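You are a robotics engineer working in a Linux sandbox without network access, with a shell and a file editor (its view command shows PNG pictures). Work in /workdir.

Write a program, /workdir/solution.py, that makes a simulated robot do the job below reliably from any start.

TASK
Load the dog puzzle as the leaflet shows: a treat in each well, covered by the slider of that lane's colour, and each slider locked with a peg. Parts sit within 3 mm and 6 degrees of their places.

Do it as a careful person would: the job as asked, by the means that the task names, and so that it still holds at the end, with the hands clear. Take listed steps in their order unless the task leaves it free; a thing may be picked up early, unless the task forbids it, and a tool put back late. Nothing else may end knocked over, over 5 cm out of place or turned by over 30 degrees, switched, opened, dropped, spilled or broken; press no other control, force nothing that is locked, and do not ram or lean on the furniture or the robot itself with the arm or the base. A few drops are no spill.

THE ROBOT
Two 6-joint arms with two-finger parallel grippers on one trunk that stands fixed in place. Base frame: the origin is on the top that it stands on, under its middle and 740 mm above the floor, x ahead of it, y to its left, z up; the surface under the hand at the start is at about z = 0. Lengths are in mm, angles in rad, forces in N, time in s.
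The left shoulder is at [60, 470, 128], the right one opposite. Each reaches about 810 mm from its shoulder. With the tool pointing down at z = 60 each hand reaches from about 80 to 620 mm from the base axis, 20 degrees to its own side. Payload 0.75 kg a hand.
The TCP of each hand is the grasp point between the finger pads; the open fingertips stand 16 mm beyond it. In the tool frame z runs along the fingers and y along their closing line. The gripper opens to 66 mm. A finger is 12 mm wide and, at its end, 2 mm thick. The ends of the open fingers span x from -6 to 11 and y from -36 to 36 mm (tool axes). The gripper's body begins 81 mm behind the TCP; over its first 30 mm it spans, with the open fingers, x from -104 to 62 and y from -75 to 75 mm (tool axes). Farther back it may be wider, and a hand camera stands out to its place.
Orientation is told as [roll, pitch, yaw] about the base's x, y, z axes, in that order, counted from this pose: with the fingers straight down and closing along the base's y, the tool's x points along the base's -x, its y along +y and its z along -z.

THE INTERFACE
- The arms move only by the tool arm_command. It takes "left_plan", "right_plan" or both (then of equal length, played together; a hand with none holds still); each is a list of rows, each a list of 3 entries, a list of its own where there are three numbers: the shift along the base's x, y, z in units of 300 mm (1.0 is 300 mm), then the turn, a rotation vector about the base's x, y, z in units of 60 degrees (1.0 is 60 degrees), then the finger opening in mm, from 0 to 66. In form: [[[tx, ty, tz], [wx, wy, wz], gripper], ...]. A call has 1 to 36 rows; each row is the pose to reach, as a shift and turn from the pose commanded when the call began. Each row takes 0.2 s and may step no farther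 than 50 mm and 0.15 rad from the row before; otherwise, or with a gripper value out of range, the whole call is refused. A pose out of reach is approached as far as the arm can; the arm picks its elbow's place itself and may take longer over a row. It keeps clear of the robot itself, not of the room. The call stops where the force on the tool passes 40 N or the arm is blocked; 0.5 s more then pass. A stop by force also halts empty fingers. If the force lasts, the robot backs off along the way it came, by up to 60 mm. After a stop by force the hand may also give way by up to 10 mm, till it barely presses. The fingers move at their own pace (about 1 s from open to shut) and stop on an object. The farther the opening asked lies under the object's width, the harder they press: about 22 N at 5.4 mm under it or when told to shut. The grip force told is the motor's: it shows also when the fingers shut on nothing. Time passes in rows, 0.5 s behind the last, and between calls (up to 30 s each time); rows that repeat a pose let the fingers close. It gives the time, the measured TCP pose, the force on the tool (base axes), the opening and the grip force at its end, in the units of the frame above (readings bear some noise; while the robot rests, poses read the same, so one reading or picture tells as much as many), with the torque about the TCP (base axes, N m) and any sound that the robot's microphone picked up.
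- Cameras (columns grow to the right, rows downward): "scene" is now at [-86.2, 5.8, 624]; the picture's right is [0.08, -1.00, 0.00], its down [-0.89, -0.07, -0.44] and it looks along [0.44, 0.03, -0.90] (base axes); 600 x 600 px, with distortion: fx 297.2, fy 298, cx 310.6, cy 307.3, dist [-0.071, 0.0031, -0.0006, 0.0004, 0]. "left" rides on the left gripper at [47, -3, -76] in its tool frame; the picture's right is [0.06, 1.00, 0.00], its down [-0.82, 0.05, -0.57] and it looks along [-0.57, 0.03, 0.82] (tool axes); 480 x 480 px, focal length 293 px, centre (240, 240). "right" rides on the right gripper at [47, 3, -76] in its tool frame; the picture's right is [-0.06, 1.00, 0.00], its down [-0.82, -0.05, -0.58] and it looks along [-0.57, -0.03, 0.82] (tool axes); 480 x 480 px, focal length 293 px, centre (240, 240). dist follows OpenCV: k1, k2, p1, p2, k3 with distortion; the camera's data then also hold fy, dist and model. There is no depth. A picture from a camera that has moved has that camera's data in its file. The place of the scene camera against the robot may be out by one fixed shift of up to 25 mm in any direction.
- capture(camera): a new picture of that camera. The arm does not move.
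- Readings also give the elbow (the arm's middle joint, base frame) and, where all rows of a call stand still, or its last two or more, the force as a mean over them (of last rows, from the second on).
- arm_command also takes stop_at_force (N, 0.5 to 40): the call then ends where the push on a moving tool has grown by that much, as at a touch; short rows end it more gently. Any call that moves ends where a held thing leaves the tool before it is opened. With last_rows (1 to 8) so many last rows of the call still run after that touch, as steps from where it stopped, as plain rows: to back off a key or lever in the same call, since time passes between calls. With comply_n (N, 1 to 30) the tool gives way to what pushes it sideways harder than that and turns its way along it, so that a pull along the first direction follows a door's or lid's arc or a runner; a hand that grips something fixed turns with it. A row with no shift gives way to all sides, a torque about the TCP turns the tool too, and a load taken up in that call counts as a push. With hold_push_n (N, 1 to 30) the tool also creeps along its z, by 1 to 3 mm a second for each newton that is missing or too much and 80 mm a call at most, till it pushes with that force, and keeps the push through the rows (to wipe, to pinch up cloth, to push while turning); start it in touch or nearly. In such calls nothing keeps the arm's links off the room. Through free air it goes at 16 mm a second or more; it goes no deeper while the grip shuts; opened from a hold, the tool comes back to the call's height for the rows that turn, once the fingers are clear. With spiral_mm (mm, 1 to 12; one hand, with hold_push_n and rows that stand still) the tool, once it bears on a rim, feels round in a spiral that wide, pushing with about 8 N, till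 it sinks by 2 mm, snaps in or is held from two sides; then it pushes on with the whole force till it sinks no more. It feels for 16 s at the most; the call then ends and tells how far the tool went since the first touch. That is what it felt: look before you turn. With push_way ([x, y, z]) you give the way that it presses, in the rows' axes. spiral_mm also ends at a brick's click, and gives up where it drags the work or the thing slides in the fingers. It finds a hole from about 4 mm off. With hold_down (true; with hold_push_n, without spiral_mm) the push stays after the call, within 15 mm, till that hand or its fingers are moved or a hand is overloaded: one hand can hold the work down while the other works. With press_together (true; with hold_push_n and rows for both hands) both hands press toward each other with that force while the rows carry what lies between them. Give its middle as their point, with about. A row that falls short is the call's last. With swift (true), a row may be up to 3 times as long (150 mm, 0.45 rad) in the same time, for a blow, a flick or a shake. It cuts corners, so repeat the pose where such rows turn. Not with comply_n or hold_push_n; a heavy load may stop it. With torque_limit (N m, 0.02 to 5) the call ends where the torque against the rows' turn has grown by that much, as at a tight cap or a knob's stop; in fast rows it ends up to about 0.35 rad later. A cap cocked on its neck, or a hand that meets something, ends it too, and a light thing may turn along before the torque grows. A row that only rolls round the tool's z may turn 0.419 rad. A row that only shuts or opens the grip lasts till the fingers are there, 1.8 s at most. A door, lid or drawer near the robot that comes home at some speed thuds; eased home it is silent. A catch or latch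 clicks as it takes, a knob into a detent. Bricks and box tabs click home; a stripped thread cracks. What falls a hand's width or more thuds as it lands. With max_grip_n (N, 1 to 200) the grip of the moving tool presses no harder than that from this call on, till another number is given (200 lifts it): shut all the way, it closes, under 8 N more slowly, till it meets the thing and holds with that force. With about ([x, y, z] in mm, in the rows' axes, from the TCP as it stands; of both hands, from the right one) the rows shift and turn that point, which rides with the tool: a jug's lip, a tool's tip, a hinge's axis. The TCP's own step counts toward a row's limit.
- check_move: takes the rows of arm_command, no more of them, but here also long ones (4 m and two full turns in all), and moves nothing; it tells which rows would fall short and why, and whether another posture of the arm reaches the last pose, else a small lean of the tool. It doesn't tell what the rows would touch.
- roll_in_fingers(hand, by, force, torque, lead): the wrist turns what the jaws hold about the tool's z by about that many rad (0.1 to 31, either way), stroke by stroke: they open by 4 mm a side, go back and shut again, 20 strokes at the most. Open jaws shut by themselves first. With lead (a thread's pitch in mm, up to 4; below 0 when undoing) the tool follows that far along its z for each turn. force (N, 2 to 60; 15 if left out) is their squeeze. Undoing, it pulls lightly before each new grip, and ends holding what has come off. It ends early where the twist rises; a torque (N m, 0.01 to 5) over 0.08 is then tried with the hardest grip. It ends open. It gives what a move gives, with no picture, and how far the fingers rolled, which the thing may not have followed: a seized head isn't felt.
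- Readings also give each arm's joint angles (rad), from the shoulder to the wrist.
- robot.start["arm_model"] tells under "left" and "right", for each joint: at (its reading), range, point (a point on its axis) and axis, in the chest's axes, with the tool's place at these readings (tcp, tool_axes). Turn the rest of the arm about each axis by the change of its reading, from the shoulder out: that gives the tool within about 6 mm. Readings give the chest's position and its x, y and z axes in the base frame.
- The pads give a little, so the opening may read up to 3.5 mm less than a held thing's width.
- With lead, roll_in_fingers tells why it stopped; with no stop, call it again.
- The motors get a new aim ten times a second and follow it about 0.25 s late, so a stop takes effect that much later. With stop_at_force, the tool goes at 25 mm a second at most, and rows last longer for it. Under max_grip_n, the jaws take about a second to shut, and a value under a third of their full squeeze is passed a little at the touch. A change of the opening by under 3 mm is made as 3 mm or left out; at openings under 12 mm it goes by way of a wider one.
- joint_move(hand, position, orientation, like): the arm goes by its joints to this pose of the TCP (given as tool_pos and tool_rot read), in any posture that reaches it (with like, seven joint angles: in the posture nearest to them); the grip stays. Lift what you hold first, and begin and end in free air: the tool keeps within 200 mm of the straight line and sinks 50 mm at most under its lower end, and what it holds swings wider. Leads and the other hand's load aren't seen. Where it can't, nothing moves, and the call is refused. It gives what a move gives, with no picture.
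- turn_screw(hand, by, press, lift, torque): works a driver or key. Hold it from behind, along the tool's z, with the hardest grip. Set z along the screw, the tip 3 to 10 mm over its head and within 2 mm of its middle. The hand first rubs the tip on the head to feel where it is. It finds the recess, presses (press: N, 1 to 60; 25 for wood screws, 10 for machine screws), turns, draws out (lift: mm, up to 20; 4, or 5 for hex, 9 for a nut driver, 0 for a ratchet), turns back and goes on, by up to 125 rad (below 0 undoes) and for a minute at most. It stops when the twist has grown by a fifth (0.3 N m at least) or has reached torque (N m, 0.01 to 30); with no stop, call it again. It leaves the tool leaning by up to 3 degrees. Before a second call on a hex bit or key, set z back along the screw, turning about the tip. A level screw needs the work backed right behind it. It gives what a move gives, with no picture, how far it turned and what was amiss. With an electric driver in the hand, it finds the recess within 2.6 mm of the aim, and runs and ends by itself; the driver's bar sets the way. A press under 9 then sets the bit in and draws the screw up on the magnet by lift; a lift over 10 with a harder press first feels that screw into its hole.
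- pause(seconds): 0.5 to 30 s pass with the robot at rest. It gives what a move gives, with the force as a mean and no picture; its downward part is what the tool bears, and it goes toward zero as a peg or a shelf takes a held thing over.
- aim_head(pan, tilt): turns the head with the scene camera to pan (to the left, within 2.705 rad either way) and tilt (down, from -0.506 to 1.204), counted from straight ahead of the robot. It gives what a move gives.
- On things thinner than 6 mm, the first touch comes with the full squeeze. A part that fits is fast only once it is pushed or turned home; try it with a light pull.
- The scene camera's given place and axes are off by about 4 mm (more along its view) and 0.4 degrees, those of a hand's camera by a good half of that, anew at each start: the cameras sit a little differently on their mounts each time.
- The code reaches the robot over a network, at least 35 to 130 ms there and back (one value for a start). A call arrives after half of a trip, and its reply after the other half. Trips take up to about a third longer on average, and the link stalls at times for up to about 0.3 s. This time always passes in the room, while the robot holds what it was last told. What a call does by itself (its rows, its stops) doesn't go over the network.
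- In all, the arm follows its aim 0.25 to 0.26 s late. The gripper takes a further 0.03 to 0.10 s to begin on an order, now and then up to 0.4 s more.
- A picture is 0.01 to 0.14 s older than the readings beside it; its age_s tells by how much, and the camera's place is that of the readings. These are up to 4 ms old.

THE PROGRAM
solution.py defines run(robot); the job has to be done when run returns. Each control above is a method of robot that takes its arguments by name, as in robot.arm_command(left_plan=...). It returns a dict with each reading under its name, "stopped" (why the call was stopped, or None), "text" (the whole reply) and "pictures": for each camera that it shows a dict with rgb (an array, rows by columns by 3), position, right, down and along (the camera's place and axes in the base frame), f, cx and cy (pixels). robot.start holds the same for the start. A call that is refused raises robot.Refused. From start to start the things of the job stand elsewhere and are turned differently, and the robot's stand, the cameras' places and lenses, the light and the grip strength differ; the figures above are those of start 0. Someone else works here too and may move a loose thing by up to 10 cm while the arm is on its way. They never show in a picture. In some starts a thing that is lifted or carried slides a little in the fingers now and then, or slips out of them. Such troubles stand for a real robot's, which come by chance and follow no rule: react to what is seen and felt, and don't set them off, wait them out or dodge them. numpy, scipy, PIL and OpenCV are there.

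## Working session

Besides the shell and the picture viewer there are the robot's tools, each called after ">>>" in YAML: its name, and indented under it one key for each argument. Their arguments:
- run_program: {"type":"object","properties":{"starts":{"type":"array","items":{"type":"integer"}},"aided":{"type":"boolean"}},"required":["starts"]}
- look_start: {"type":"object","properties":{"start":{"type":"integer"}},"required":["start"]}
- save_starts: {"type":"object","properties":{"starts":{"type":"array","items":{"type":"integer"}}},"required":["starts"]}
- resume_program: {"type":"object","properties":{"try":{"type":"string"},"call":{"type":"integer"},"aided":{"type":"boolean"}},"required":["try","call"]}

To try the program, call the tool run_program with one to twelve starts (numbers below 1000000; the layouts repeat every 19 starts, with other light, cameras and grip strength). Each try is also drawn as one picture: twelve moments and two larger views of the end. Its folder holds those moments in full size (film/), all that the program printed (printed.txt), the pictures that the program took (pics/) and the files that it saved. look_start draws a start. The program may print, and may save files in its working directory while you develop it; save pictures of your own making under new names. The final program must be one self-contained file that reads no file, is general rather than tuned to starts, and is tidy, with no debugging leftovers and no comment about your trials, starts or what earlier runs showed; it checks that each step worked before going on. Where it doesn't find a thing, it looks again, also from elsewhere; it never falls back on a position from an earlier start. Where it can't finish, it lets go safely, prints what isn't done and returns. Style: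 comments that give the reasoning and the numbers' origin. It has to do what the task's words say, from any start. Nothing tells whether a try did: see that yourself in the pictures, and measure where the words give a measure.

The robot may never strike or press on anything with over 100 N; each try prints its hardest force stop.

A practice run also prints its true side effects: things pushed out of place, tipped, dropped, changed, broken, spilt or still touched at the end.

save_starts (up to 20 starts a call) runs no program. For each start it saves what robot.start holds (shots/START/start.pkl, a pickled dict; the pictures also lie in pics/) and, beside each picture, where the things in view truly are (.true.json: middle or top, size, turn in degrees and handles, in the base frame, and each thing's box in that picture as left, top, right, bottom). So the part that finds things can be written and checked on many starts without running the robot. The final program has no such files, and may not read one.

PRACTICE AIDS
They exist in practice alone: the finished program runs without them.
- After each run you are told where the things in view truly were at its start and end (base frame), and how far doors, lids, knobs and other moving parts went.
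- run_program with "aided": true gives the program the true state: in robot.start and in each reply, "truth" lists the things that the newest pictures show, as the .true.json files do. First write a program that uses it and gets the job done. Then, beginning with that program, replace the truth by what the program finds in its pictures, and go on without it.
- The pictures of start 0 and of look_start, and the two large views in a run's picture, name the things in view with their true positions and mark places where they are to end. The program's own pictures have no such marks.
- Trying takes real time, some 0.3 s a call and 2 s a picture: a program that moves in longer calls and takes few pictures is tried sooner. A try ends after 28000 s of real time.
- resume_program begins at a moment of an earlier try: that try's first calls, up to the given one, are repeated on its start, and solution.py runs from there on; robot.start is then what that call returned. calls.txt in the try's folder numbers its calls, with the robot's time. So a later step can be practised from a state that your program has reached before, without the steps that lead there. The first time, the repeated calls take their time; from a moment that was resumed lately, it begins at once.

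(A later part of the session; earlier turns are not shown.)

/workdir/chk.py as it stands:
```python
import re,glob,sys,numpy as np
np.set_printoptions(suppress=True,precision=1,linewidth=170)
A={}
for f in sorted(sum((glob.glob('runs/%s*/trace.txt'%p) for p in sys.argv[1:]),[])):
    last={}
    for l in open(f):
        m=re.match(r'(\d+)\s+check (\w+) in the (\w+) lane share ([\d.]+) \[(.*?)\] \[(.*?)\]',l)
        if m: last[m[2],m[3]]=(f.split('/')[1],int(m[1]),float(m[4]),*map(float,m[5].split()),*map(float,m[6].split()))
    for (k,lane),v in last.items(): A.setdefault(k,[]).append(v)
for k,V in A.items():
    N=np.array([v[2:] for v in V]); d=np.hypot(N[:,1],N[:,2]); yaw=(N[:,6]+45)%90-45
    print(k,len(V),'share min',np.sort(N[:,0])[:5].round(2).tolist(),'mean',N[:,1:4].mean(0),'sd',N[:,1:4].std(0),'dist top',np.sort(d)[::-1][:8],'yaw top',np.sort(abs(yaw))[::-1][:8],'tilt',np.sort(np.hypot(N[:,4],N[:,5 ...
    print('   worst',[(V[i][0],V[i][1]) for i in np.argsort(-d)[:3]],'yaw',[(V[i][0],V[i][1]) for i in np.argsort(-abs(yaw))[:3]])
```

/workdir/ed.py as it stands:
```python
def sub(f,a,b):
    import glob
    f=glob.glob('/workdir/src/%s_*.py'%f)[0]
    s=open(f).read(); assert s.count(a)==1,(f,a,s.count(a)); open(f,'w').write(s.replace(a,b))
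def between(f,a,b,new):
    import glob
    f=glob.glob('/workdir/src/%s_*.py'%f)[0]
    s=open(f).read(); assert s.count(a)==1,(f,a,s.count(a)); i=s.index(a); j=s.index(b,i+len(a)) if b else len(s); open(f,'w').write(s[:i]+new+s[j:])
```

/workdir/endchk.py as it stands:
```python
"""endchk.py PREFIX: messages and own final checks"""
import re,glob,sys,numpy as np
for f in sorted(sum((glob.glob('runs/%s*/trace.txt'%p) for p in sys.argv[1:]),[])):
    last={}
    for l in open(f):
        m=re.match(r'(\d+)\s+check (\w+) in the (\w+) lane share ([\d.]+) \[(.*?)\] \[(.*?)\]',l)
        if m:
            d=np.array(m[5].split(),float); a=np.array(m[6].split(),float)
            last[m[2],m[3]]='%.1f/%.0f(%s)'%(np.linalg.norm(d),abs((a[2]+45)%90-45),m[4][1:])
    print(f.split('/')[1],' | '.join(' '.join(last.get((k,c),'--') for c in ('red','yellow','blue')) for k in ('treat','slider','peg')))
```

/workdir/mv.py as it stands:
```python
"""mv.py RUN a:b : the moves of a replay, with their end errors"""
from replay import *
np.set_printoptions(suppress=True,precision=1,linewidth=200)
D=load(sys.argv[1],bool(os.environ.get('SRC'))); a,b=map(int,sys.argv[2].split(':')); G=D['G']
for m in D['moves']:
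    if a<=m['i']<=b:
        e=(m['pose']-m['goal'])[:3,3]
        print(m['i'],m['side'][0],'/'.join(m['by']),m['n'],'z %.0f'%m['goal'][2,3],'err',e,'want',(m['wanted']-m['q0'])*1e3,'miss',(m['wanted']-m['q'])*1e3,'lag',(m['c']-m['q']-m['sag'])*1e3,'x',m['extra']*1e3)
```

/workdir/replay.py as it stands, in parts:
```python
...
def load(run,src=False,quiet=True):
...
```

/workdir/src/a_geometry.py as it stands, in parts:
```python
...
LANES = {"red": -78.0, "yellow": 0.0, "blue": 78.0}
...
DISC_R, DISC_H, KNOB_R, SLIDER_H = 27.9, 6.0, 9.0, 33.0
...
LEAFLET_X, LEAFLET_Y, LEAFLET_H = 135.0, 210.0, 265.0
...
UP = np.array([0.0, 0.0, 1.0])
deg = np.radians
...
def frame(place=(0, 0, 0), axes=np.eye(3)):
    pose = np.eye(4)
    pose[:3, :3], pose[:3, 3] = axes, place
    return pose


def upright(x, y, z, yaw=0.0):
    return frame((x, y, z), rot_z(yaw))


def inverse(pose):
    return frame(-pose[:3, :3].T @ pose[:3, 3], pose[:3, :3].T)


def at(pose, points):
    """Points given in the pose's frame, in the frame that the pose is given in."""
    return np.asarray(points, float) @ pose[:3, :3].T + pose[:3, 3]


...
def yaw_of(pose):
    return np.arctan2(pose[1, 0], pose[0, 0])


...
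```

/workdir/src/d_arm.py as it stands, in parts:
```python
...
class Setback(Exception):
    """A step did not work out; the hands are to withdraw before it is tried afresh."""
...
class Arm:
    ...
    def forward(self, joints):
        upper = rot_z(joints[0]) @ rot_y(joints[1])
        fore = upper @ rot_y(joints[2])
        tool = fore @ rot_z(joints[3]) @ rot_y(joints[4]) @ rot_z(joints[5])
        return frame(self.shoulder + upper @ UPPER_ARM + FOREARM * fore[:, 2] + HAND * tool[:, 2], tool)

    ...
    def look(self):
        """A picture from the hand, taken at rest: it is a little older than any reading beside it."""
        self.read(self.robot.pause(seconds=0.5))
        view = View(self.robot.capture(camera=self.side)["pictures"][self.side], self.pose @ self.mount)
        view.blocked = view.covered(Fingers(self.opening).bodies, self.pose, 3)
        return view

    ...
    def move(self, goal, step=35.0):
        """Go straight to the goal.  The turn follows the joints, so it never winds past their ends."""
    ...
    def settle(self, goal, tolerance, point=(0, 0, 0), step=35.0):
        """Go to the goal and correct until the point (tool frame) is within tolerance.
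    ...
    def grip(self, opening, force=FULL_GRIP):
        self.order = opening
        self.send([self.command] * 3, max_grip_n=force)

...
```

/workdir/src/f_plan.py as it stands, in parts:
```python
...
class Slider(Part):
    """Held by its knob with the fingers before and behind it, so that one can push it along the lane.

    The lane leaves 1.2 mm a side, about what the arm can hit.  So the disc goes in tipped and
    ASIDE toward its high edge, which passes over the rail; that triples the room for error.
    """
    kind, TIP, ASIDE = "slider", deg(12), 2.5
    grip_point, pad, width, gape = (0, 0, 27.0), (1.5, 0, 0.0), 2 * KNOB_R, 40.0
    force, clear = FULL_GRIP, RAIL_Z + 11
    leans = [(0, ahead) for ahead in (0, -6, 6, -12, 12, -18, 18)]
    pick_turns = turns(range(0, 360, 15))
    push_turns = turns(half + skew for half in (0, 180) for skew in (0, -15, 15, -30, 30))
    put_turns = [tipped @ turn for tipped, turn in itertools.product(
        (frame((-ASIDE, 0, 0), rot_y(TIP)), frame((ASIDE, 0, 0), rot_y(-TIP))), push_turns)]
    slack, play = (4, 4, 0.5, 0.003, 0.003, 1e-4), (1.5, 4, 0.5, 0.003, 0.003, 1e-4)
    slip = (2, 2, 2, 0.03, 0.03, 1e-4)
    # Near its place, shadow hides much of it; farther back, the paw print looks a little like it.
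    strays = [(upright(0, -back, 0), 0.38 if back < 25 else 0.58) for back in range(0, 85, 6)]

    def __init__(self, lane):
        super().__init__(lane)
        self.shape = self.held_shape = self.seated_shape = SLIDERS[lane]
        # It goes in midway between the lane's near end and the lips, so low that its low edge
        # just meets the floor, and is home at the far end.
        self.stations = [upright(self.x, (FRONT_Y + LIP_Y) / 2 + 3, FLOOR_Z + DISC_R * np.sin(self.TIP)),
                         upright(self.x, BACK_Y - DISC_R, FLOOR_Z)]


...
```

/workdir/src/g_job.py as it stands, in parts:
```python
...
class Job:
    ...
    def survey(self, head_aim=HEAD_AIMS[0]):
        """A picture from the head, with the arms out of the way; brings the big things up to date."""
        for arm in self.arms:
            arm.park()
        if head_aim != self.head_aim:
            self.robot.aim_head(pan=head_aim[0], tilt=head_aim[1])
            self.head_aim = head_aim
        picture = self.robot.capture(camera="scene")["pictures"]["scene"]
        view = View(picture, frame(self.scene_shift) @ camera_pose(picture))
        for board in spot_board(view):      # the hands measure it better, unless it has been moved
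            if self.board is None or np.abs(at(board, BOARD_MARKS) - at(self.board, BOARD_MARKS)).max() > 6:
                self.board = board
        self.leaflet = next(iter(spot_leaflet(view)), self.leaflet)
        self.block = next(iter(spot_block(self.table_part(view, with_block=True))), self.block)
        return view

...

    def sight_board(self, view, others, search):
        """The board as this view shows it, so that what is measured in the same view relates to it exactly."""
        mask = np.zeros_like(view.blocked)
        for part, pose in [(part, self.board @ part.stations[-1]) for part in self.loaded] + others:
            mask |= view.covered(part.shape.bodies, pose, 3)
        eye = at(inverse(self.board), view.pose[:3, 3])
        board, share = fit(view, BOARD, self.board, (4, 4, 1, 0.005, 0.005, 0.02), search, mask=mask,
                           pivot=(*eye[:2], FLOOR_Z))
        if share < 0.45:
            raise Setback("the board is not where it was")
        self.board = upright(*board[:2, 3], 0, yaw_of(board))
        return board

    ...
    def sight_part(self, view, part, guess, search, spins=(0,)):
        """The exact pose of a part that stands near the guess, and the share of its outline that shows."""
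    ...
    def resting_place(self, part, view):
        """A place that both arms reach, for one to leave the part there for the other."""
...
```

```bash
cd /workdir; python3 endchk.py 020; python3 chk.py 020 | cut -c1-260; ls runs/020_start20001; awk '$1>=225 && $1<=300' runs/020_start20002/trace.txt | cut -c1-130; awk '$1>=390 && $1<=420' runs/020_start20006/trace.txt | cut -c1-130; head -c 1500 runs/020_start20006/printed.txt
```

```text
020_start20001 0.5/3(.40) 0.5/0(.37) 0.6/1(.45) | 0.9/0(.40) 1.1/0(.39) 0.7/0(.39) | 0.7/0(.42) 0.4/1(.42) 0.6/0(.42)
020_start20002 1.0/1(.56) 0.5/2(.45) 2.1/1(.31) | 1.7/0(.21) 1.0/0(.33) 1.2/0(.31) | 1.0/0(.40) 1.3/0(.39) 1.3/1(.34)
020_start20003 0.8/1(.37) 1.4/2(.45) 0.8/3(.34) | 1.5/0(.29) 1.4/0(.37) 1.4/0(.22) | 0.9/0(.42) 0.6/0(.42) 0.7/0(.42)
020_start20004 1.3/1(.20) 1.2/1(.20) 0.8/3(.23) | 1.1/0(.13) 1.9/0(.33) 1.3/0(.26) | 0.7/0(.35) 0.9/1(.42) 1.0/0(.42)
020_start20005 1.2/4(.26) 0.8/3(.43) 1.5/2(.29) | 1.6/0(.35) 1.4/0(.26) 1.2/0(.36) | 0.4/0(.32) 0.6/0(.40) 0.6/0(.40)
020_start20006 0.3/1(.51) 0.7/2(.45) 0.6/2(.37) | 1.4/0(.44) 1.1/0(.44) 1.2/0(.46) | 0.6/0(.40) 0.6/0(.40) 0.3/0(.39)
020_start20007 1.1/2(.29) 0.5/2(.20) 0.1/3(.37) | 1.3/0(.25) 1.0/0(.28) 1.7/0(.36) | 1.0/0(.42) 0.6/0(.42) 0.6/0(.40)
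020_start20008 0.7/1(.59) 1.5/1(.45) 1.4/3(.54) | 1.3/0(.47) 1.2/0(.59) 1.2/0(.62) | 0.4/0(.42) 0.4/0(.39) 0.5/1(.42)
020_start20009 1.4/1(.29) 0.8/1(.23) 1.1/2(.29) | 1.0/0(.26) 1.5/0(.16) 1.9/0(.25) | 0.8/0(.40) 0.5/0(.42) 0.6/0(.42)
020_start20010 1.9/1(.40) 0.6/1(.40) 1.3/1(.37) | 0.9/0(.39) 1.3/0(.33) 1.1/0(.32) | 0.7/0(.42) 0.2/0(.42) 0.6/0(.35)
020_start20011 1.0/2(.40) 1.2/2(.34) 1.6/1(.40) | 0.9/0(.46) 0.8/0(.49) 0.6/0(.51) | 1.7/0(.40) 0.5/1(.40) 0.4/0(.42)
020_start20012 0.3/0(.37) 0.7/3(.51) 0.6/2(.43) | 2.6/0(.23) 0.6/0(.60) 1.1/0(.60) | 0.5/0(.37) 0.7/0(.37) 0.5/0(.42)
treat 36 share min [0.2, 0.2, 0.2, 0.23, 0.23] mean [-0.1  0.1  0.1] sd [0.6 0.9 0.2] dist top [2.1 1.8 1.6 1.5 1.5 1.4 1.4 1.3] yaw top [4.1 3.5 3.3 3.3 2.9 2.9 2.6 2.5] tilt [0. 0. 0. 0.]
   worst [('020_start20002', 88), ('020_start20010', 85), ('020_start20011', 90)] yaw [('020_start20005', 90), ('020_start20012', 123), ('020_start20007', 183)]
slider 36 share min [0.13, 0.16, 0.21, 0.22, 0.23] mean [-0.3 -0.1 -0.1] sd [1.2 0.2 0.3] dist top [2.6 1.9 1.9 1.7 1.7 1.6 1.4 1.4] yaw top [0. 0. 0. 0. 0. 0. 0. 0.] tilt [0. 0. 0. 0.]
   worst [('020_start20012', 319), ('020_start20009', 345), ('020_start20004', 268)] yaw [('020_start20001', 217), ('020_start20001', 294), ('020_start20001', 376)]
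peg 36 share min [0.32, 0.34, 0.35, 0.35, 0.37] mean [-0.1 -0.1 -0.1] sd [0.3 0.3 0.6] dist top [0.8 0.7 0.7 0.7 0.6 0.6 0.6 0.6] yaw top [0.8 0.6 0.6 0.5 0.5 0.5 0.4 0.4] tilt [0.4 0.3 0.3 0.3]
   worst [('020_start20002', 580), ('020_start20011', 481), ('020_start20003', 501)] yaw [('020_start20011', 497), ('020_start20008', 448), ('020_start20004', 447)]
calls.txt
film
film.png
log.pkl
pics
printed.txt
solution.py
trace.txt
229    held slider 0.94 0.30 [ 0.23 -0.07  0.56] [-0.11 -0.71 -0.  ]
234    held slider 0.89 0.30 [ 0.17  0.09 -0.36] [ 0.06 -0.29  0.  ]
238    held slider 0.98 0.30 [ 0.1  -0.04 -0.2 ] [-0.08 -0.22  0.  ]
241    lower slider short 0.6 tip [1.91 0.33 5.79]
242    lower slider short 0.6 tip [ 0.26 -0.08  0.61]
247    check slider in the blue lane share 0.31 [ -1.17 -66.48   0.31] [-0.01 -0.13  0.  ]
250    check slider in the blue lane share 0.16 [  1.16 -47.89   0.82] [-0.09  0.   -0.  ]
250 slider for the blue lane: the slider has caught in its lane
258    check slider in the blue lane share 0.26 [  1.18 -43.45  -0.26] [ 0.02 -0.   -0.  ]
262    check slider in the blue lane share 0.36 [  1.   -42.32   0.47] [ 0.01  0.01 -0.  ]
265    check slider in the blue lane share 0.48 [0.62 0.09 0.98] [-0.01  0.04  0.  ]
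269    check slider in the blue lane share 0.31 [ 1.08 -0.35 -0.46] [0. 0. 0.]
275    check slider in the yellow lane: none
281    close slider share 1.00 [ 411. -198.    0.] [ 409.49 -196.8     0.31]
281  slider for the yellow lane right cost 0.0 [ 409.49 -196.8     0.31] rest [144. -48.   0.]
294    held slider 1.00 0.30 [0.54 0.09 0.  ] [ 0.12 -0.55  0.  ]
300    lower slider short 0.4 tip [ 0.56 -0.2  13.08]
395    close peg share 1.00 [452.21 289.36   5.  ] [457.88 288.78   5.36]
395  peg for the yellow lane left cost 2.2 [457.88 288.78   5.36] rest None
404 peg for the yellow lane: the peg is no longer there
412    close peg share 1.00 [452.21 292.36   5.  ] [457.55 288.6    5.47]
412  peg for the yellow lane left cost 2.2 [457.55 288.6    5.47] rest None
20 calibration: the board is not where it was
404 peg for the yellow lane: the peg is no longer there
495 The puzzle is loaded.
```

View /workdir/runs/020_start20006/film.png

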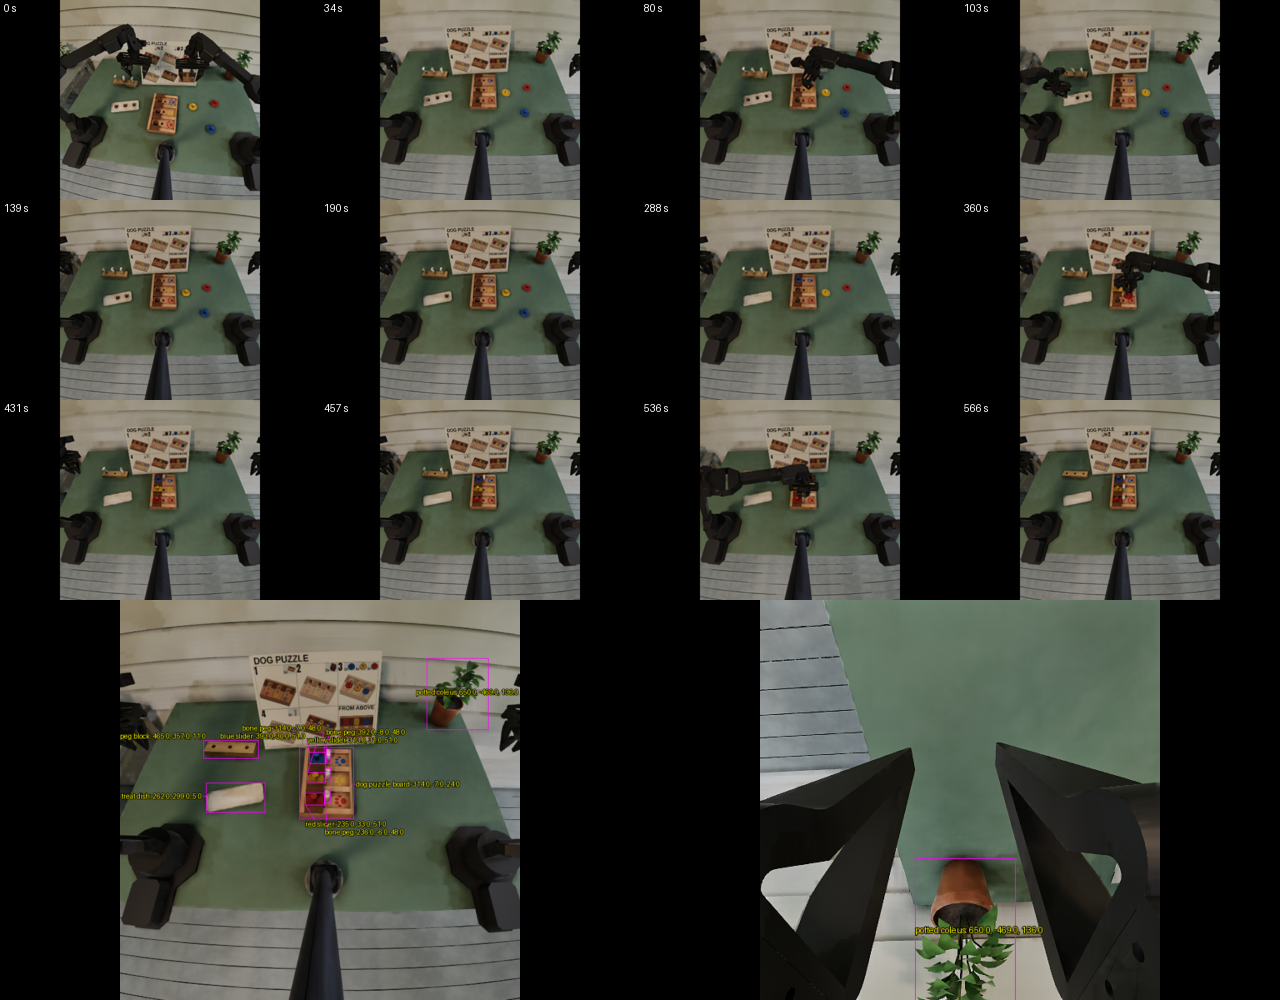

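```bash
cd /workdir && cat > push.py <<'E'
from replay import *
import sys
D=load(sys.argv[1]+'/'); G=D['G']; F=D['fits']
for m in D['moves']:
    if m['by'][0]=='slide_home':
        B=[f for f in F if f['i']==m['i0'] and type(f['shape']).__name__=='Board']
        if not B: continue
        B=B[-1]['pose']; Bi=G['inverse'](B)
        arm=[a for a in D['job'].arms if a.side==m['side']][0]
        p0=Bi@arm.forward(m['q0']+m['ze']); p1=Bi@m['pose']; g=Bi@m['goal']
        if (g-p0)[1,3]<15 or p0[1,3]>-20: continue
        y=p0[:3,1]*np.sign(p0[1,1]); z=-p0[:3,2]
        print(sys.argv[1],m['i'],m['side'][0],'skew %4.0f'%np.degrees(np.arctan2(y[0],y[1])),'face_up %4.0f'%np.degrees(np.arcsin(y[2])),'leanx %4.0f'%np.degrees(np.arcsin(z[0])),'step',(g-p0)[:3,3].round(1),'miss',(p1-g)[:3,3].round(1))
E
ls runs | grep -E '^(017|019|020)_' | OMP_NUM_THREADS=1 timeout 570 xargs -P2 -I{} python3 push.py {} 2>&1 | sed 's/_start/_/' | sort -k5,5n -k7,7n | cut -c1-120
```

```text
020_20006 289 r skew  -30 face_up   -7 leanx  -12 step [ 5.  35.6 -4.4] miss [ 0.1 -1.   2.2]
019_2 476 l skew  -30 face_up   -6 leanx  -13 step [ 4.1 34.2 -1.6] miss [ 0.3 -0.3 -1.1]
019_2 596 l skew  -30 face_up   -6 leanx  -12 step [ 6.5 37.8 -8.4] miss [-1.7 -0.9  1.4]
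020_20003 238 r skew  -30 face_up   -6 leanx  -14 step [ 4.3 37.6 -1.9] miss [ 1.  -0.7 -0.6]
020_20005 317 r skew  -30 face_up   -6 leanx  -12 step [ 4.4 37.7 -6.3] miss [-0.4 -0.3 -0.7]
020_20007 230 r skew  -30 face_up   -5 leanx  -12 step [ 3.4 35.9 -7.7] miss [ 0.9 -1.6  1.4]
017_3003 254 r skew  -30 face_up    6 leanx   13 step [-8.5 35.6 -4.1] miss [ 1.  -2.7 -0. ]
017_3003 304 r skew  -30 face_up    6 leanx   12 step [-10.8  33.4  -5.9] miss [0.6 0.3 0.7]
019_4 443 l skew  -30 face_up    6 leanx   13 step [-9.3 33.4 -0.1] miss [ 1.1 -0.1 -0.5]
020_20008 215 r skew  -30 face_up    6 leanx   12 step [-7.  34.3 -3.1] miss [ 0.5 -1.9  0.5]
020_20008 261 r skew  -30 face_up    6 leanx   12 step [-7.6 32.4 -1.8] miss [ 0.3 -0.6 -0.6]
020_20010 206 r skew  -30 face_up    6 leanx    8 step [-9.1 32.4 -3.5] miss [ 1.3 -0.3 -0.3]
020_20009 285 l skew  -29 face_up   -8 leanx  -13 step [ 4.4 33.7 -0.5] miss [-0.5 -0.6  0.3]
017_10010 248 r skew  -29 face_up   -6 leanx  -12 step [ 6.5 36.3 -4.4] miss [-0.5  1.4 -0.8]
019_0 547 r skew  -29 face_up   -6 leanx  -11 step [ 1.4 34.4 -5.6] miss [ 0.2 -1.   0.3]
020_20004 211 r skew  -29 face_up   -6 leanx  -13 step [ 2.7 34.7 -2. ] miss [ 1.4  0.2 -0.5]
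020_20005 266 r skew  -29 face_up   -6 leanx  -13 step [ 2.6 37.3 -6.2] miss [ 0.4  0.  -3.2]
020_20007 278 r skew  -29 face_up   -6 leanx  -12 step [ 5.2 37.5 -7.8] miss [ 0.2 -1.4 -0.4]
020_20007 324 r skew  -29 face_up   -6 leanx  -12 step [ 3.8 36.  -6.1] miss [-0.8 -0.5 -0.6]
020_20009 336 l skew  -29 face_up   -6 leanx  -12 step [ 5.6 37.2 -4.2] miss [ 0.2 -1.   0.5]
017_3003 200 r skew  -29 face_up    6 leanx   13 step [-8.6 34.4 -5.3] miss [-0.2 -0.8  1.2]
020_20003 289 r skew  -29 face_up    6 leanx   12 step [-9.7 32.8 -2.1] miss [ 0.4 -1.  -0.7]
020_20003 343 r skew  -29 face_up    6 leanx   10 step [-9.9 33.9  2.4] miss [ 3.  -6.  -4.4]
020_20005 221 r skew  -29 face_up    6 leanx   11 step [-6.8 34.5 -5.6] miss [ 1.9 -0.5 -1.8]
020_20006 335 r skew  -29 face_up    6 leanx   11 step [-10.5  33.3  -3.9] miss [ 0.6  0.1 -0.2]
020_20008 310 r skew  -29 face_up    6 leanx   13 step [-7.3 33.3  1.1] miss [ 0.9 -1.9 -1.8]
020_20011 261 r skew  -29 face_up    6 leanx   17 step [-7.1 34.  -1. ] miss [ 0.1 -1.1  0.5]
020_20011 346 l skew  -29 face_up    6 leanx   12 step [-8.7 32.2 -1.5] miss [ 1.5 -1.2 -0.6]
019_4 350 r skew  -29 face_up    7 leanx   12 step [-8.3 32.6 -4.8] miss [ 0.4 -1.3  0.3]
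020_20010 270 r skew    0 face_up    0 leanx   -9 step [ 4.5 34.5 -3.3] miss [ 0.9 -0.1  2.3]
020_20011 209 r skew    0 face_up   -0 leanx   11 step [-3.3 34.7 -2. ] miss [ 0.  -0.2 -2.1]
020_20012 310 r skew   14 face_up   -4 leanx   11 step [-4.6 35.3 -6.3] miss [ 0.5 -0.1  3.7]
020_20009 203 r skew   14 face_up    4 leanx  -11 step [ 9.4 31.7 -1.8] miss [-0.5 -0.9 -0.6]
019_2 342 r skew   15 face_up    2 leanx  -11 step [ 8.2 36.  -6.8] miss [1.2 2.  0.8]
019_9 553 r skew   28 face_up   -5 leanx   12 step [-3.7 33.2 -8. ] miss [-1.1  0.8  5.3]
017_10010 362 r skew   29 face_up   -7 leanx   12 step [-6.5 35.8  1. ] miss [-1.7 -1.3 -0.3]
017_8008 328 r skew   29 face_up   -6 leanx   11 step [-2.5 34.8 -2.2] miss [-0.8 -0.8  0.7]
019_0 367 l skew   29 face_up   -6 leanx   12 step [-4.2 35.1 -0.9] miss [ 0.5 -0.8  1.2]
019_0 464 l skew   29 face_up   -6 leanx   11 step [-4.7 37.  -1.8] miss [-1.7 -1.1  0.3]
019_7 550 l skew   29 face_up   -6 leanx   11 step [-3.2 35.3 -5.8] miss [0.1 0.1 1. ]
020_20001 285 l skew   29 face_up   -6 leanx   13 step [-4.6 34.5  2.3] miss [-0.4 -0.6 -0.8]
020_20002 353 l skew   29 face_up   -6 leanx   13 step [-3.4 35.  -0.8] miss [-0.8 -1.4 -1.7]
020_20002 452 l skew   29 face_up   -6 leanx   13 step [-2.7 34.8 -3.7] miss [-2.3  0.5  1.1]
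020_20004 307 r skew   29 face_up   -6 leanx   12 step [-3.8 36.5 -2.4] miss [-0.7  0.4 -3.3]
019_9 452 r skew   29 face_up    5 leanx  -13 step [ 9.  34.8 -0.8] miss [-1.7  0.4  1.6]
019_4 555 l skew   29 face_up    6 leanx  -13 step [10.7 32.7 -2.4] miss [-2.  -1.3 -1.7]
019_7 443 l skew   29 face_up    6 leanx  -14 step [10.5 33.2 -0.3] miss [-0.7 -0.9 -0.5]
019_9 322 l skew   29 face_up    6 leanx  -11 step [ 9.9 34.2 -1.6] miss [-6.6 -8.3 -1. ]
019_9 367 l skew   29 face_up    6 leanx  -11 step [ 9.6 34.1  2.2] miss [-1.  -1.4 -1. ]
020_20002 248 l skew   29 face_up    6 leanx  -11 step [ 9.7 33.5 -0.3] miss [-5.7 -5.3 -0.5]
020_20006 235 r skew   29 face_up    6 leanx  -13 step [ 8.5 30.8 -5.8] miss [ 0.2 -0.3  3.5]
020_20004 259 r skew   30 face_up   -7 leanx   12 step [-4.8 36.6 -5.1] miss [-0.9  0.  -1.7]
017_10010 297 r skew   30 face_up   -6 leanx   12 step [-6.1 36.5 -1.1] miss [ 0.2 -1.3 -2. ]
019_13 323 l skew   30 face_up   -6 leanx   13 step [-5.2 35.4 -1.5] miss [-0.  -0.8 -2.2]
019_13 419 l skew   30 face_up   -6 leanx   12 step [-7.2 37.1 -5.1] miss [ 1.2 -1.8 -1.7]
019_13 561 l skew   30 face_up   -6 leanx   11 step [-8.  36.4 -6.1] miss [-0.7  0.6  0.6]
020_20001 208 l skew   30 face_up   -6 leanx    8 step [-5.4 34.5 -2.1] miss [-0.5  0.4 -0.4]
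020_20001 367 l skew   30 face_up   -6 leanx   13 step [-4.8 35.7 -3.3] miss [-1.1 -1.2  1. ]
020_20010 353 l skew   30 face_up   -6 leanx   13 step [-1.6 36.4 -0.5] miss [-2.  -0.1 -2.7]
020_20012 260 r skew   30 face_up   -5 leanx   11 step [-4.  35.2 -5.2] miss [-1. -0.  2.]
017_8008 225 r skew   30 face_up    6 leanx  -13 step [10.2 32.1 -2.4] miss [-2.1 -0.2  1.1]
019_7 345 l skew   30 face_up    6 leanx  -13 step [10.1 33.  -0.2] miss [-1.4 -0.  -0.3]
020_20012 214 r skew   30 face_up    6 leanx  -13 step [ 6.9 32.9 -2.3] miss [-2.  -0.8  1.8]
017_8008 280 r skew   30 face_up    7 leanx  -13 step [10.  32.5 -2. ] miss [-1.8 -0.2  1.7]
```

```bash
cd /workdir && cat > x1.py <<'E'
from ed import *
between('g','''            # Held 5 mm higher than for gripping''','''        raise Setback("the slider does not reach''','''            # Held 5 mm higher than for gripping, the fingertips pass over the disc and the lips.
            knob = at(self.board @ pose, part.grip_point) + 5 * UP
            touch = frame(knob + across * (arm.opening / 2 - KNOB_R) - axes @ part.pad, axes)
            for ahead in (-1.0, stage + lead):      # lined up first, it does not drag the disc against a rail
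                arm.move(frame(ahead * along) @ touch, step=6)
''')
E
python3 x1.py; CROP=110 python3 replay.py 020_start20006/ 394:426 sight_part; python3 mv.py 020_start20006/ 395:405 | cut -c1-90
```

```text
398 l travel/pick 32 z 111 err [-0.4 -0.2 -0.5] want [  30.7  113.2 -149.6  -68.8  194.3 3
401 l settle/pick 4 z 73 err [0.1 1.1 0.5] want [  -0.5   33.7   79.5    0.7 -121.9    3.7
402 l settle/pick 1 z 73 err [-0.4 -0.1  0.2] want [ -1.   -3.7   7.6  -3.3 -12.7   0.7] m
405 l park/survey 3 z 170 err [-0.3  0.1 -1.1] want [  -0.   -80.8 -210.1   -0.1  290.8   
```

View /workdir/v/m.png

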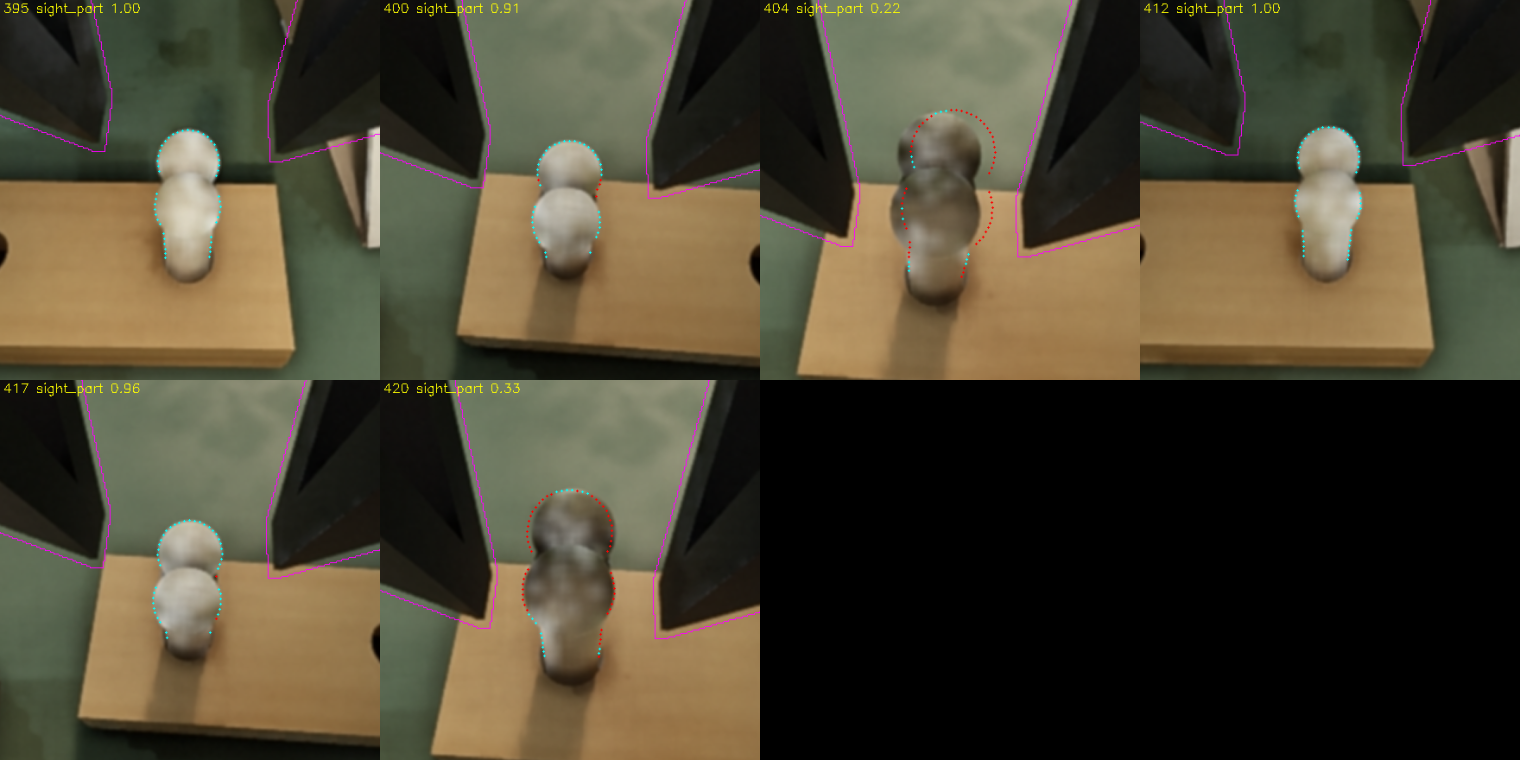

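```bash
cd /workdir && cat > x1.py <<'E'
from ed import *
between('g','''        for _ in range(2):                  # the second look''','''        arm.grip(0, part.force)''','''        for least in (0.3, 0.0):            # the second look is with the fingers round it, often in their shadow
            pose, share = self.sight_part(arm.look(), part, source, 8)
            if share < least:
                raise Setback(f"the {part.kind} is no longer there")
            source = pose if share > 0.7 else source
            arm.settle(source @ hold, 1.0, step=12)
''')
E
python3 x1.py; cat > marg.py <<'E'
import replay,sys,pickle
from replay import *
def caller():
    f=sys._getframe(2); out=[]
    while len(out)<2 and f:
        if f.f_code.co_name[0]!='<': out.append(f.f_code.co_name); loc=f.f_locals
        f=f.f_back
    p=loc.get('part') or getattr(loc.get('load'),'part',None)
    return '/'.join(out)+'/'+(p.kind if p else '')
replay.caller=caller
D=load(sys.argv[1]+'/'); best={}
for f in D['fits']: k=(f['by'],f['i']); best[k]=max(best.get(k,0),f['share'])
out={}; prev=None
for (by,i),s in best.items():
    name=by+('2' if by.startswith('sight_part/pick') and prev==by else '')
    prev=name; out.setdefault(name,[]).append((round(float(s),2),sys.argv[1][-5:],i))
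pickle.dump(out,open('cache/marg_%s.pkl'%sys.argv[1],'wb'))
E
cat > marg2.py <<'E'
import glob,pickle,sys
A={}
for f in sum((glob.glob('cache/marg_%s*.pkl'%p) for p in sys.argv[1:]),[]):
    for k,v in pickle.load(open(f,'rb')).items(): A.setdefault(k,[]).extend(v)
for k in sorted(A): print(k,len(A[k]),' '.join('%.2f(%s:%d)'%x for x in sorted(A[k])[:6]))
E
ls runs | grep -E '^(020)_' | OMP_NUM_THREADS=1 timeout 570 xargs -P2 -I{} python3 marg.py {}; python3 marg2.py 020
```

```text
measure_mount/calibrate/ 99 0.72(20009:31) 0.79(20003:31) 0.79(20009:12) 0.79(20011:12) 0.80(20007:22) 0.81(20009:36)
sight_board/aim/peg 74 0.83(20010:433) 0.85(20010:387) 0.85(20010:391) 0.88(20010:476) 0.89(20001:487) 0.91(20009:449)
sight_board/aim/slider 72 0.68(20008:301) 0.69(20008:202) 0.70(20006:326) 0.72(20006:273) 0.73(20008:250) 0.74(20010:194)
sight_board/aim/treat 72 0.68(20005:121) 0.70(20005:163) 0.74(20011:119) 0.75(20003:134) 0.75(20011:158) 0.77(20004:161)
sight_board/sight_seated/peg 60 0.83(20010:402) 0.85(20010:443) 0.86(20010:486) 0.89(20006:388) 0.89(20006:445) 0.89(20006:493)
sight_board/sight_seated/slider 151 0.70(20008:214) 0.70(20012:259) 0.71(20008:260) 0.74(20010:205) 0.75(20010:355) 0.76(20004:309)
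sight_board/sight_seated/treat 36 0.79(20007:183) 0.81(20007:96) 0.81(20007:142) 0.81(20011:171) 0.82(20011:130) 0.83(20005:133)
sight_board_roughly/calibrate/ 100 0.11(20006:20) 0.84(20006:46) 0.86(20003:23) 0.86(20006:42) 0.86(20010:39) 0.87(20005:16)
sight_load/aim/peg 74 0.66(20010:433) 0.68(20010:387) 0.74(20010:429) 0.82(20010:471) 0.86(20012:425) 0.88(20012:390)
sight_load/aim/slider 72 0.62(20006:278) 0.63(20008:301) 0.66(20006:273) 0.71(20011:336) 0.72(20003:273) 0.72(20012:297)
sight_load/aim/treat 72 0.63(20002:66) 0.68(20004:115) 0.74(20011:154) 0.74(20012:148) 0.76(20011:116) 0.81(20010:117)
sight_load/pick/peg 36 0.70(20006:425) 0.91(20006:463) 0.97(20003:423) 0.97(20010:466) 0.98(20006:362) 1.00(20001:396)
sight_load/pick/slider 44 0.83(20002:334) 0.84(20001:268) 0.86(20007:306) 0.91(20007:258) 0.92(20002:432) 0.93(20010:300)
sight_load/pick/treat 36 0.89(20010:58) 0.91(20007:63) 0.91(20007:165) 0.92(20005:57) 0.94(20003:171) 0.97(20008:155)
sight_part/locate/peg 39 0.17(20001:421) 0.29(20001:464) 0.85(20003:469) 0.90(20003:409) 0.93(20003:360) 0.93(20010:409)
sight_part/locate/slider 46 0.83(20003:206) 0.85(20010:232) 0.88(20010:174) 0.91(20007:293) 0.92(20010:315) 0.93(20005:236)
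sight_part/locate/treat 36 0.82(20006:112) 0.82(20007:151) 0.88(20007:104) 0.90(20003:103) 0.90(20003:157) 0.90(20006:162)
sight_part/pick/peg 37 0.91(20006:400) 0.93(20003:412) 0.93(20005:374) 0.95(20002:471) 0.95(20010:454) 0.96(20006:417)
sight_part/pick/peg2 37 0.22(20006:404) 0.33(20006:420) 0.76(20003:418) 0.82(20001:389) 0.84(20003:475) 0.88(20003:369)
sight_part/pick/slider 46 0.00(20010:226) 0.00(20012:174) 0.83(20002:221) 0.84(20007:298) 0.87(20003:210) 0.90(20006:203)
sight_part/pick/slider2 44 0.86(20005:243) 0.87(20001:308) 0.87(20011:284) 0.88(20002:382) 0.89(20006:207) 0.89(20010:295)
sight_part/pick/treat 36 0.88(20010:96) 0.88(20010:138) 0.90(20006:116) 0.90(20006:166) 0.90(20007:108) 0.92(20003:107)
sight_part/pick/treat2 36 0.87(20005:148) 0.90(20006:120) 0.93(20010:100) 0.93(20010:142) 0.96(20005:106) 0.97(20004:104)
sight_seated/accept/peg 60 0.90(20005:451) 0.92(20002:580) 0.93(20004:363) 0.93(20004:440) 0.93(20005:365) 0.93(20010:486)
sight_seated/accept/slider 41 0.27(20002:407) 0.28(20002:275) 0.28(20002:369) 0.30(20002:311) 0.51(20004:220) 0.54(20009:294)
sight_seated/accept/treat 36 0.58(20004:133) 0.61(20004:171) 0.64(20009:127) 0.67(20004:89) 0.67(20005:182) 0.67(20007:96)
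sight_seated/slide_home/slider 110 0.61(20008:266) 0.62(20009:202) 0.62(20012:259) 0.64(20012:309) 0.66(20010:358) 0.67(20010:208)
spot_board/survey/ 169 0.67(20009:471) 0.68(20007:469) 0.68(20009:463) 0.69(20007:460) 0.72(20004:436) 0.72(20004:444)
```

```bash
cd /workdir && cat > x1.py <<'E'
from ed import *
sub('f','0.38 if back < 25 else 0.58','0.38 if back < 25 else 0.5')
between('g','''        self.board = board
        self.scene_shift =''','''    def sight_board(self''','''        view = self.survey(self.head_aim)
        if self.board is not seen_from_head:
            raise Setback("the board has been moved")
        self.board, self.empty = board, (view, seen_from_head)
        self.scene_shift = (board - seen_from_head)[:3, 3]

''')
E
python3 x1.py; cat > mc.py <<'E'
from vdev import *
import sys,types
rng=np.random.default_rng(int(sys.argv[1]))
starts=[]
for d in range(19):
    s=pickle.load(open(f'shots/{d}/start.pkl','rb'))
    T=json.load(open(glob.glob(f'shots/{d}/pics/*scene*.true.json')[0]))
    T=T if isinstance(T,list) else T['things']
    starts.append((s,T))
def P(t,z,dyaw=0): return upright(*t['centre'][:2],z,deg(t['yaw']+dyaw))
for n in range(int(sys.argv[2])):
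    k=rng.integers(19); s,T=starts[k]
    job=Job(types.SimpleNamespace(start=s))
    get=lambda name:[t for t in T if name in t['name']]
    b=get('board')[0]; moved=rng.random()<0.6
    while True:
        r=rng.uniform(60,100)*moved; a=rng.uniform(0,6.28)
        B=upright(b['centre'][0]+r*np.cos(a),b['centre'][1]+r*np.sin(a),0,rng.uniform(0,6.28))
        if np.linalg.norm(np.maximum(np.abs(at(inverse(B),(0,0,0))[:2])-(125,80),0))>70: break
    job.board=B; lf=get('leaflet')[0]
    job.leaflet=upright(0,0,0,deg(lf['yaw']+90)); job.leaflet[:2,3]=np.array(lf['centre'][:2])-job.leaflet[:2,0]*LEAFLET_X/2
    order=sorted(LANES,key=lambda lane:at(B,(LANES[lane],0,0))[1]); res=[]
    pegs=[P(t,5) for t in get('bone peg')]
    for kind in (Treat,Slider,Peg):
        for j,lane in enumerate(order):
            part=kind(lane)
            src=pegs[j] if kind is Peg else P(get('liver')[j],4) if kind is Treat else P(get(lane+' slider')[0],0)
            rest=job.resting_place(part,None) if kind is Peg else upright(170,0 if abs(B[1,3])>130 or B[0,3]>330 else -200*np.sign(B[1,3]),0)
            try:
                plan,r2=job.plan(part,src,rest); c='%.0f'%plan.cost
                if r2 is not None:
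                    plan,r3=job.plan(part,r2,rest); c+='+%.0f'%plan.cost
                job.loaded.append(part)
            except Setback: c='X'
            res.append(c)
    print(k,int(moved),B[:2,3].round().tolist(),round(np.degrees(yaw_of(B))),' '.join(res),flush=True)
E
seq 1 2 | OMP_NUM_THREADS=1 timeout 560 xargs -P2 -I{} python3 mc.py {} 60 > mc.txt 2>&1; wc -l mc.txt; grep -c X mc.txt; grep X mc.txt | head -30; head -5 mc.txt
```

```text
17 mc.txt
4
6 1 [130.0, -124.0] -165 X X X 0 0 1 3+1 3+1 3
17 1 [237.0, -61.0] -139 X 2 0 0 0 0 0+0 0 1
10 1 [292.0, 58.0] -42 0 0 0 3 4 X 0 0 0
11 1 [229.0, 122.0] -39 0 0 0 7 X X 0 0 0
8 0 [245.0, 58.0] 112 0 0 0 0 0 3 0 0 0
15 1 [313.0, 34.0] -144 0 0 0 0 0 3 0 1 1
9 1 [219.0, -34.0] -166 0 0 0 0 0 0 1 1 0
4 0 [241.0, 104.0] 99 0 0 0 0 1 5 0 0 0
15 0 [235.0, -17.0] 48 0 0 0 0 0 0 0 0 0
```

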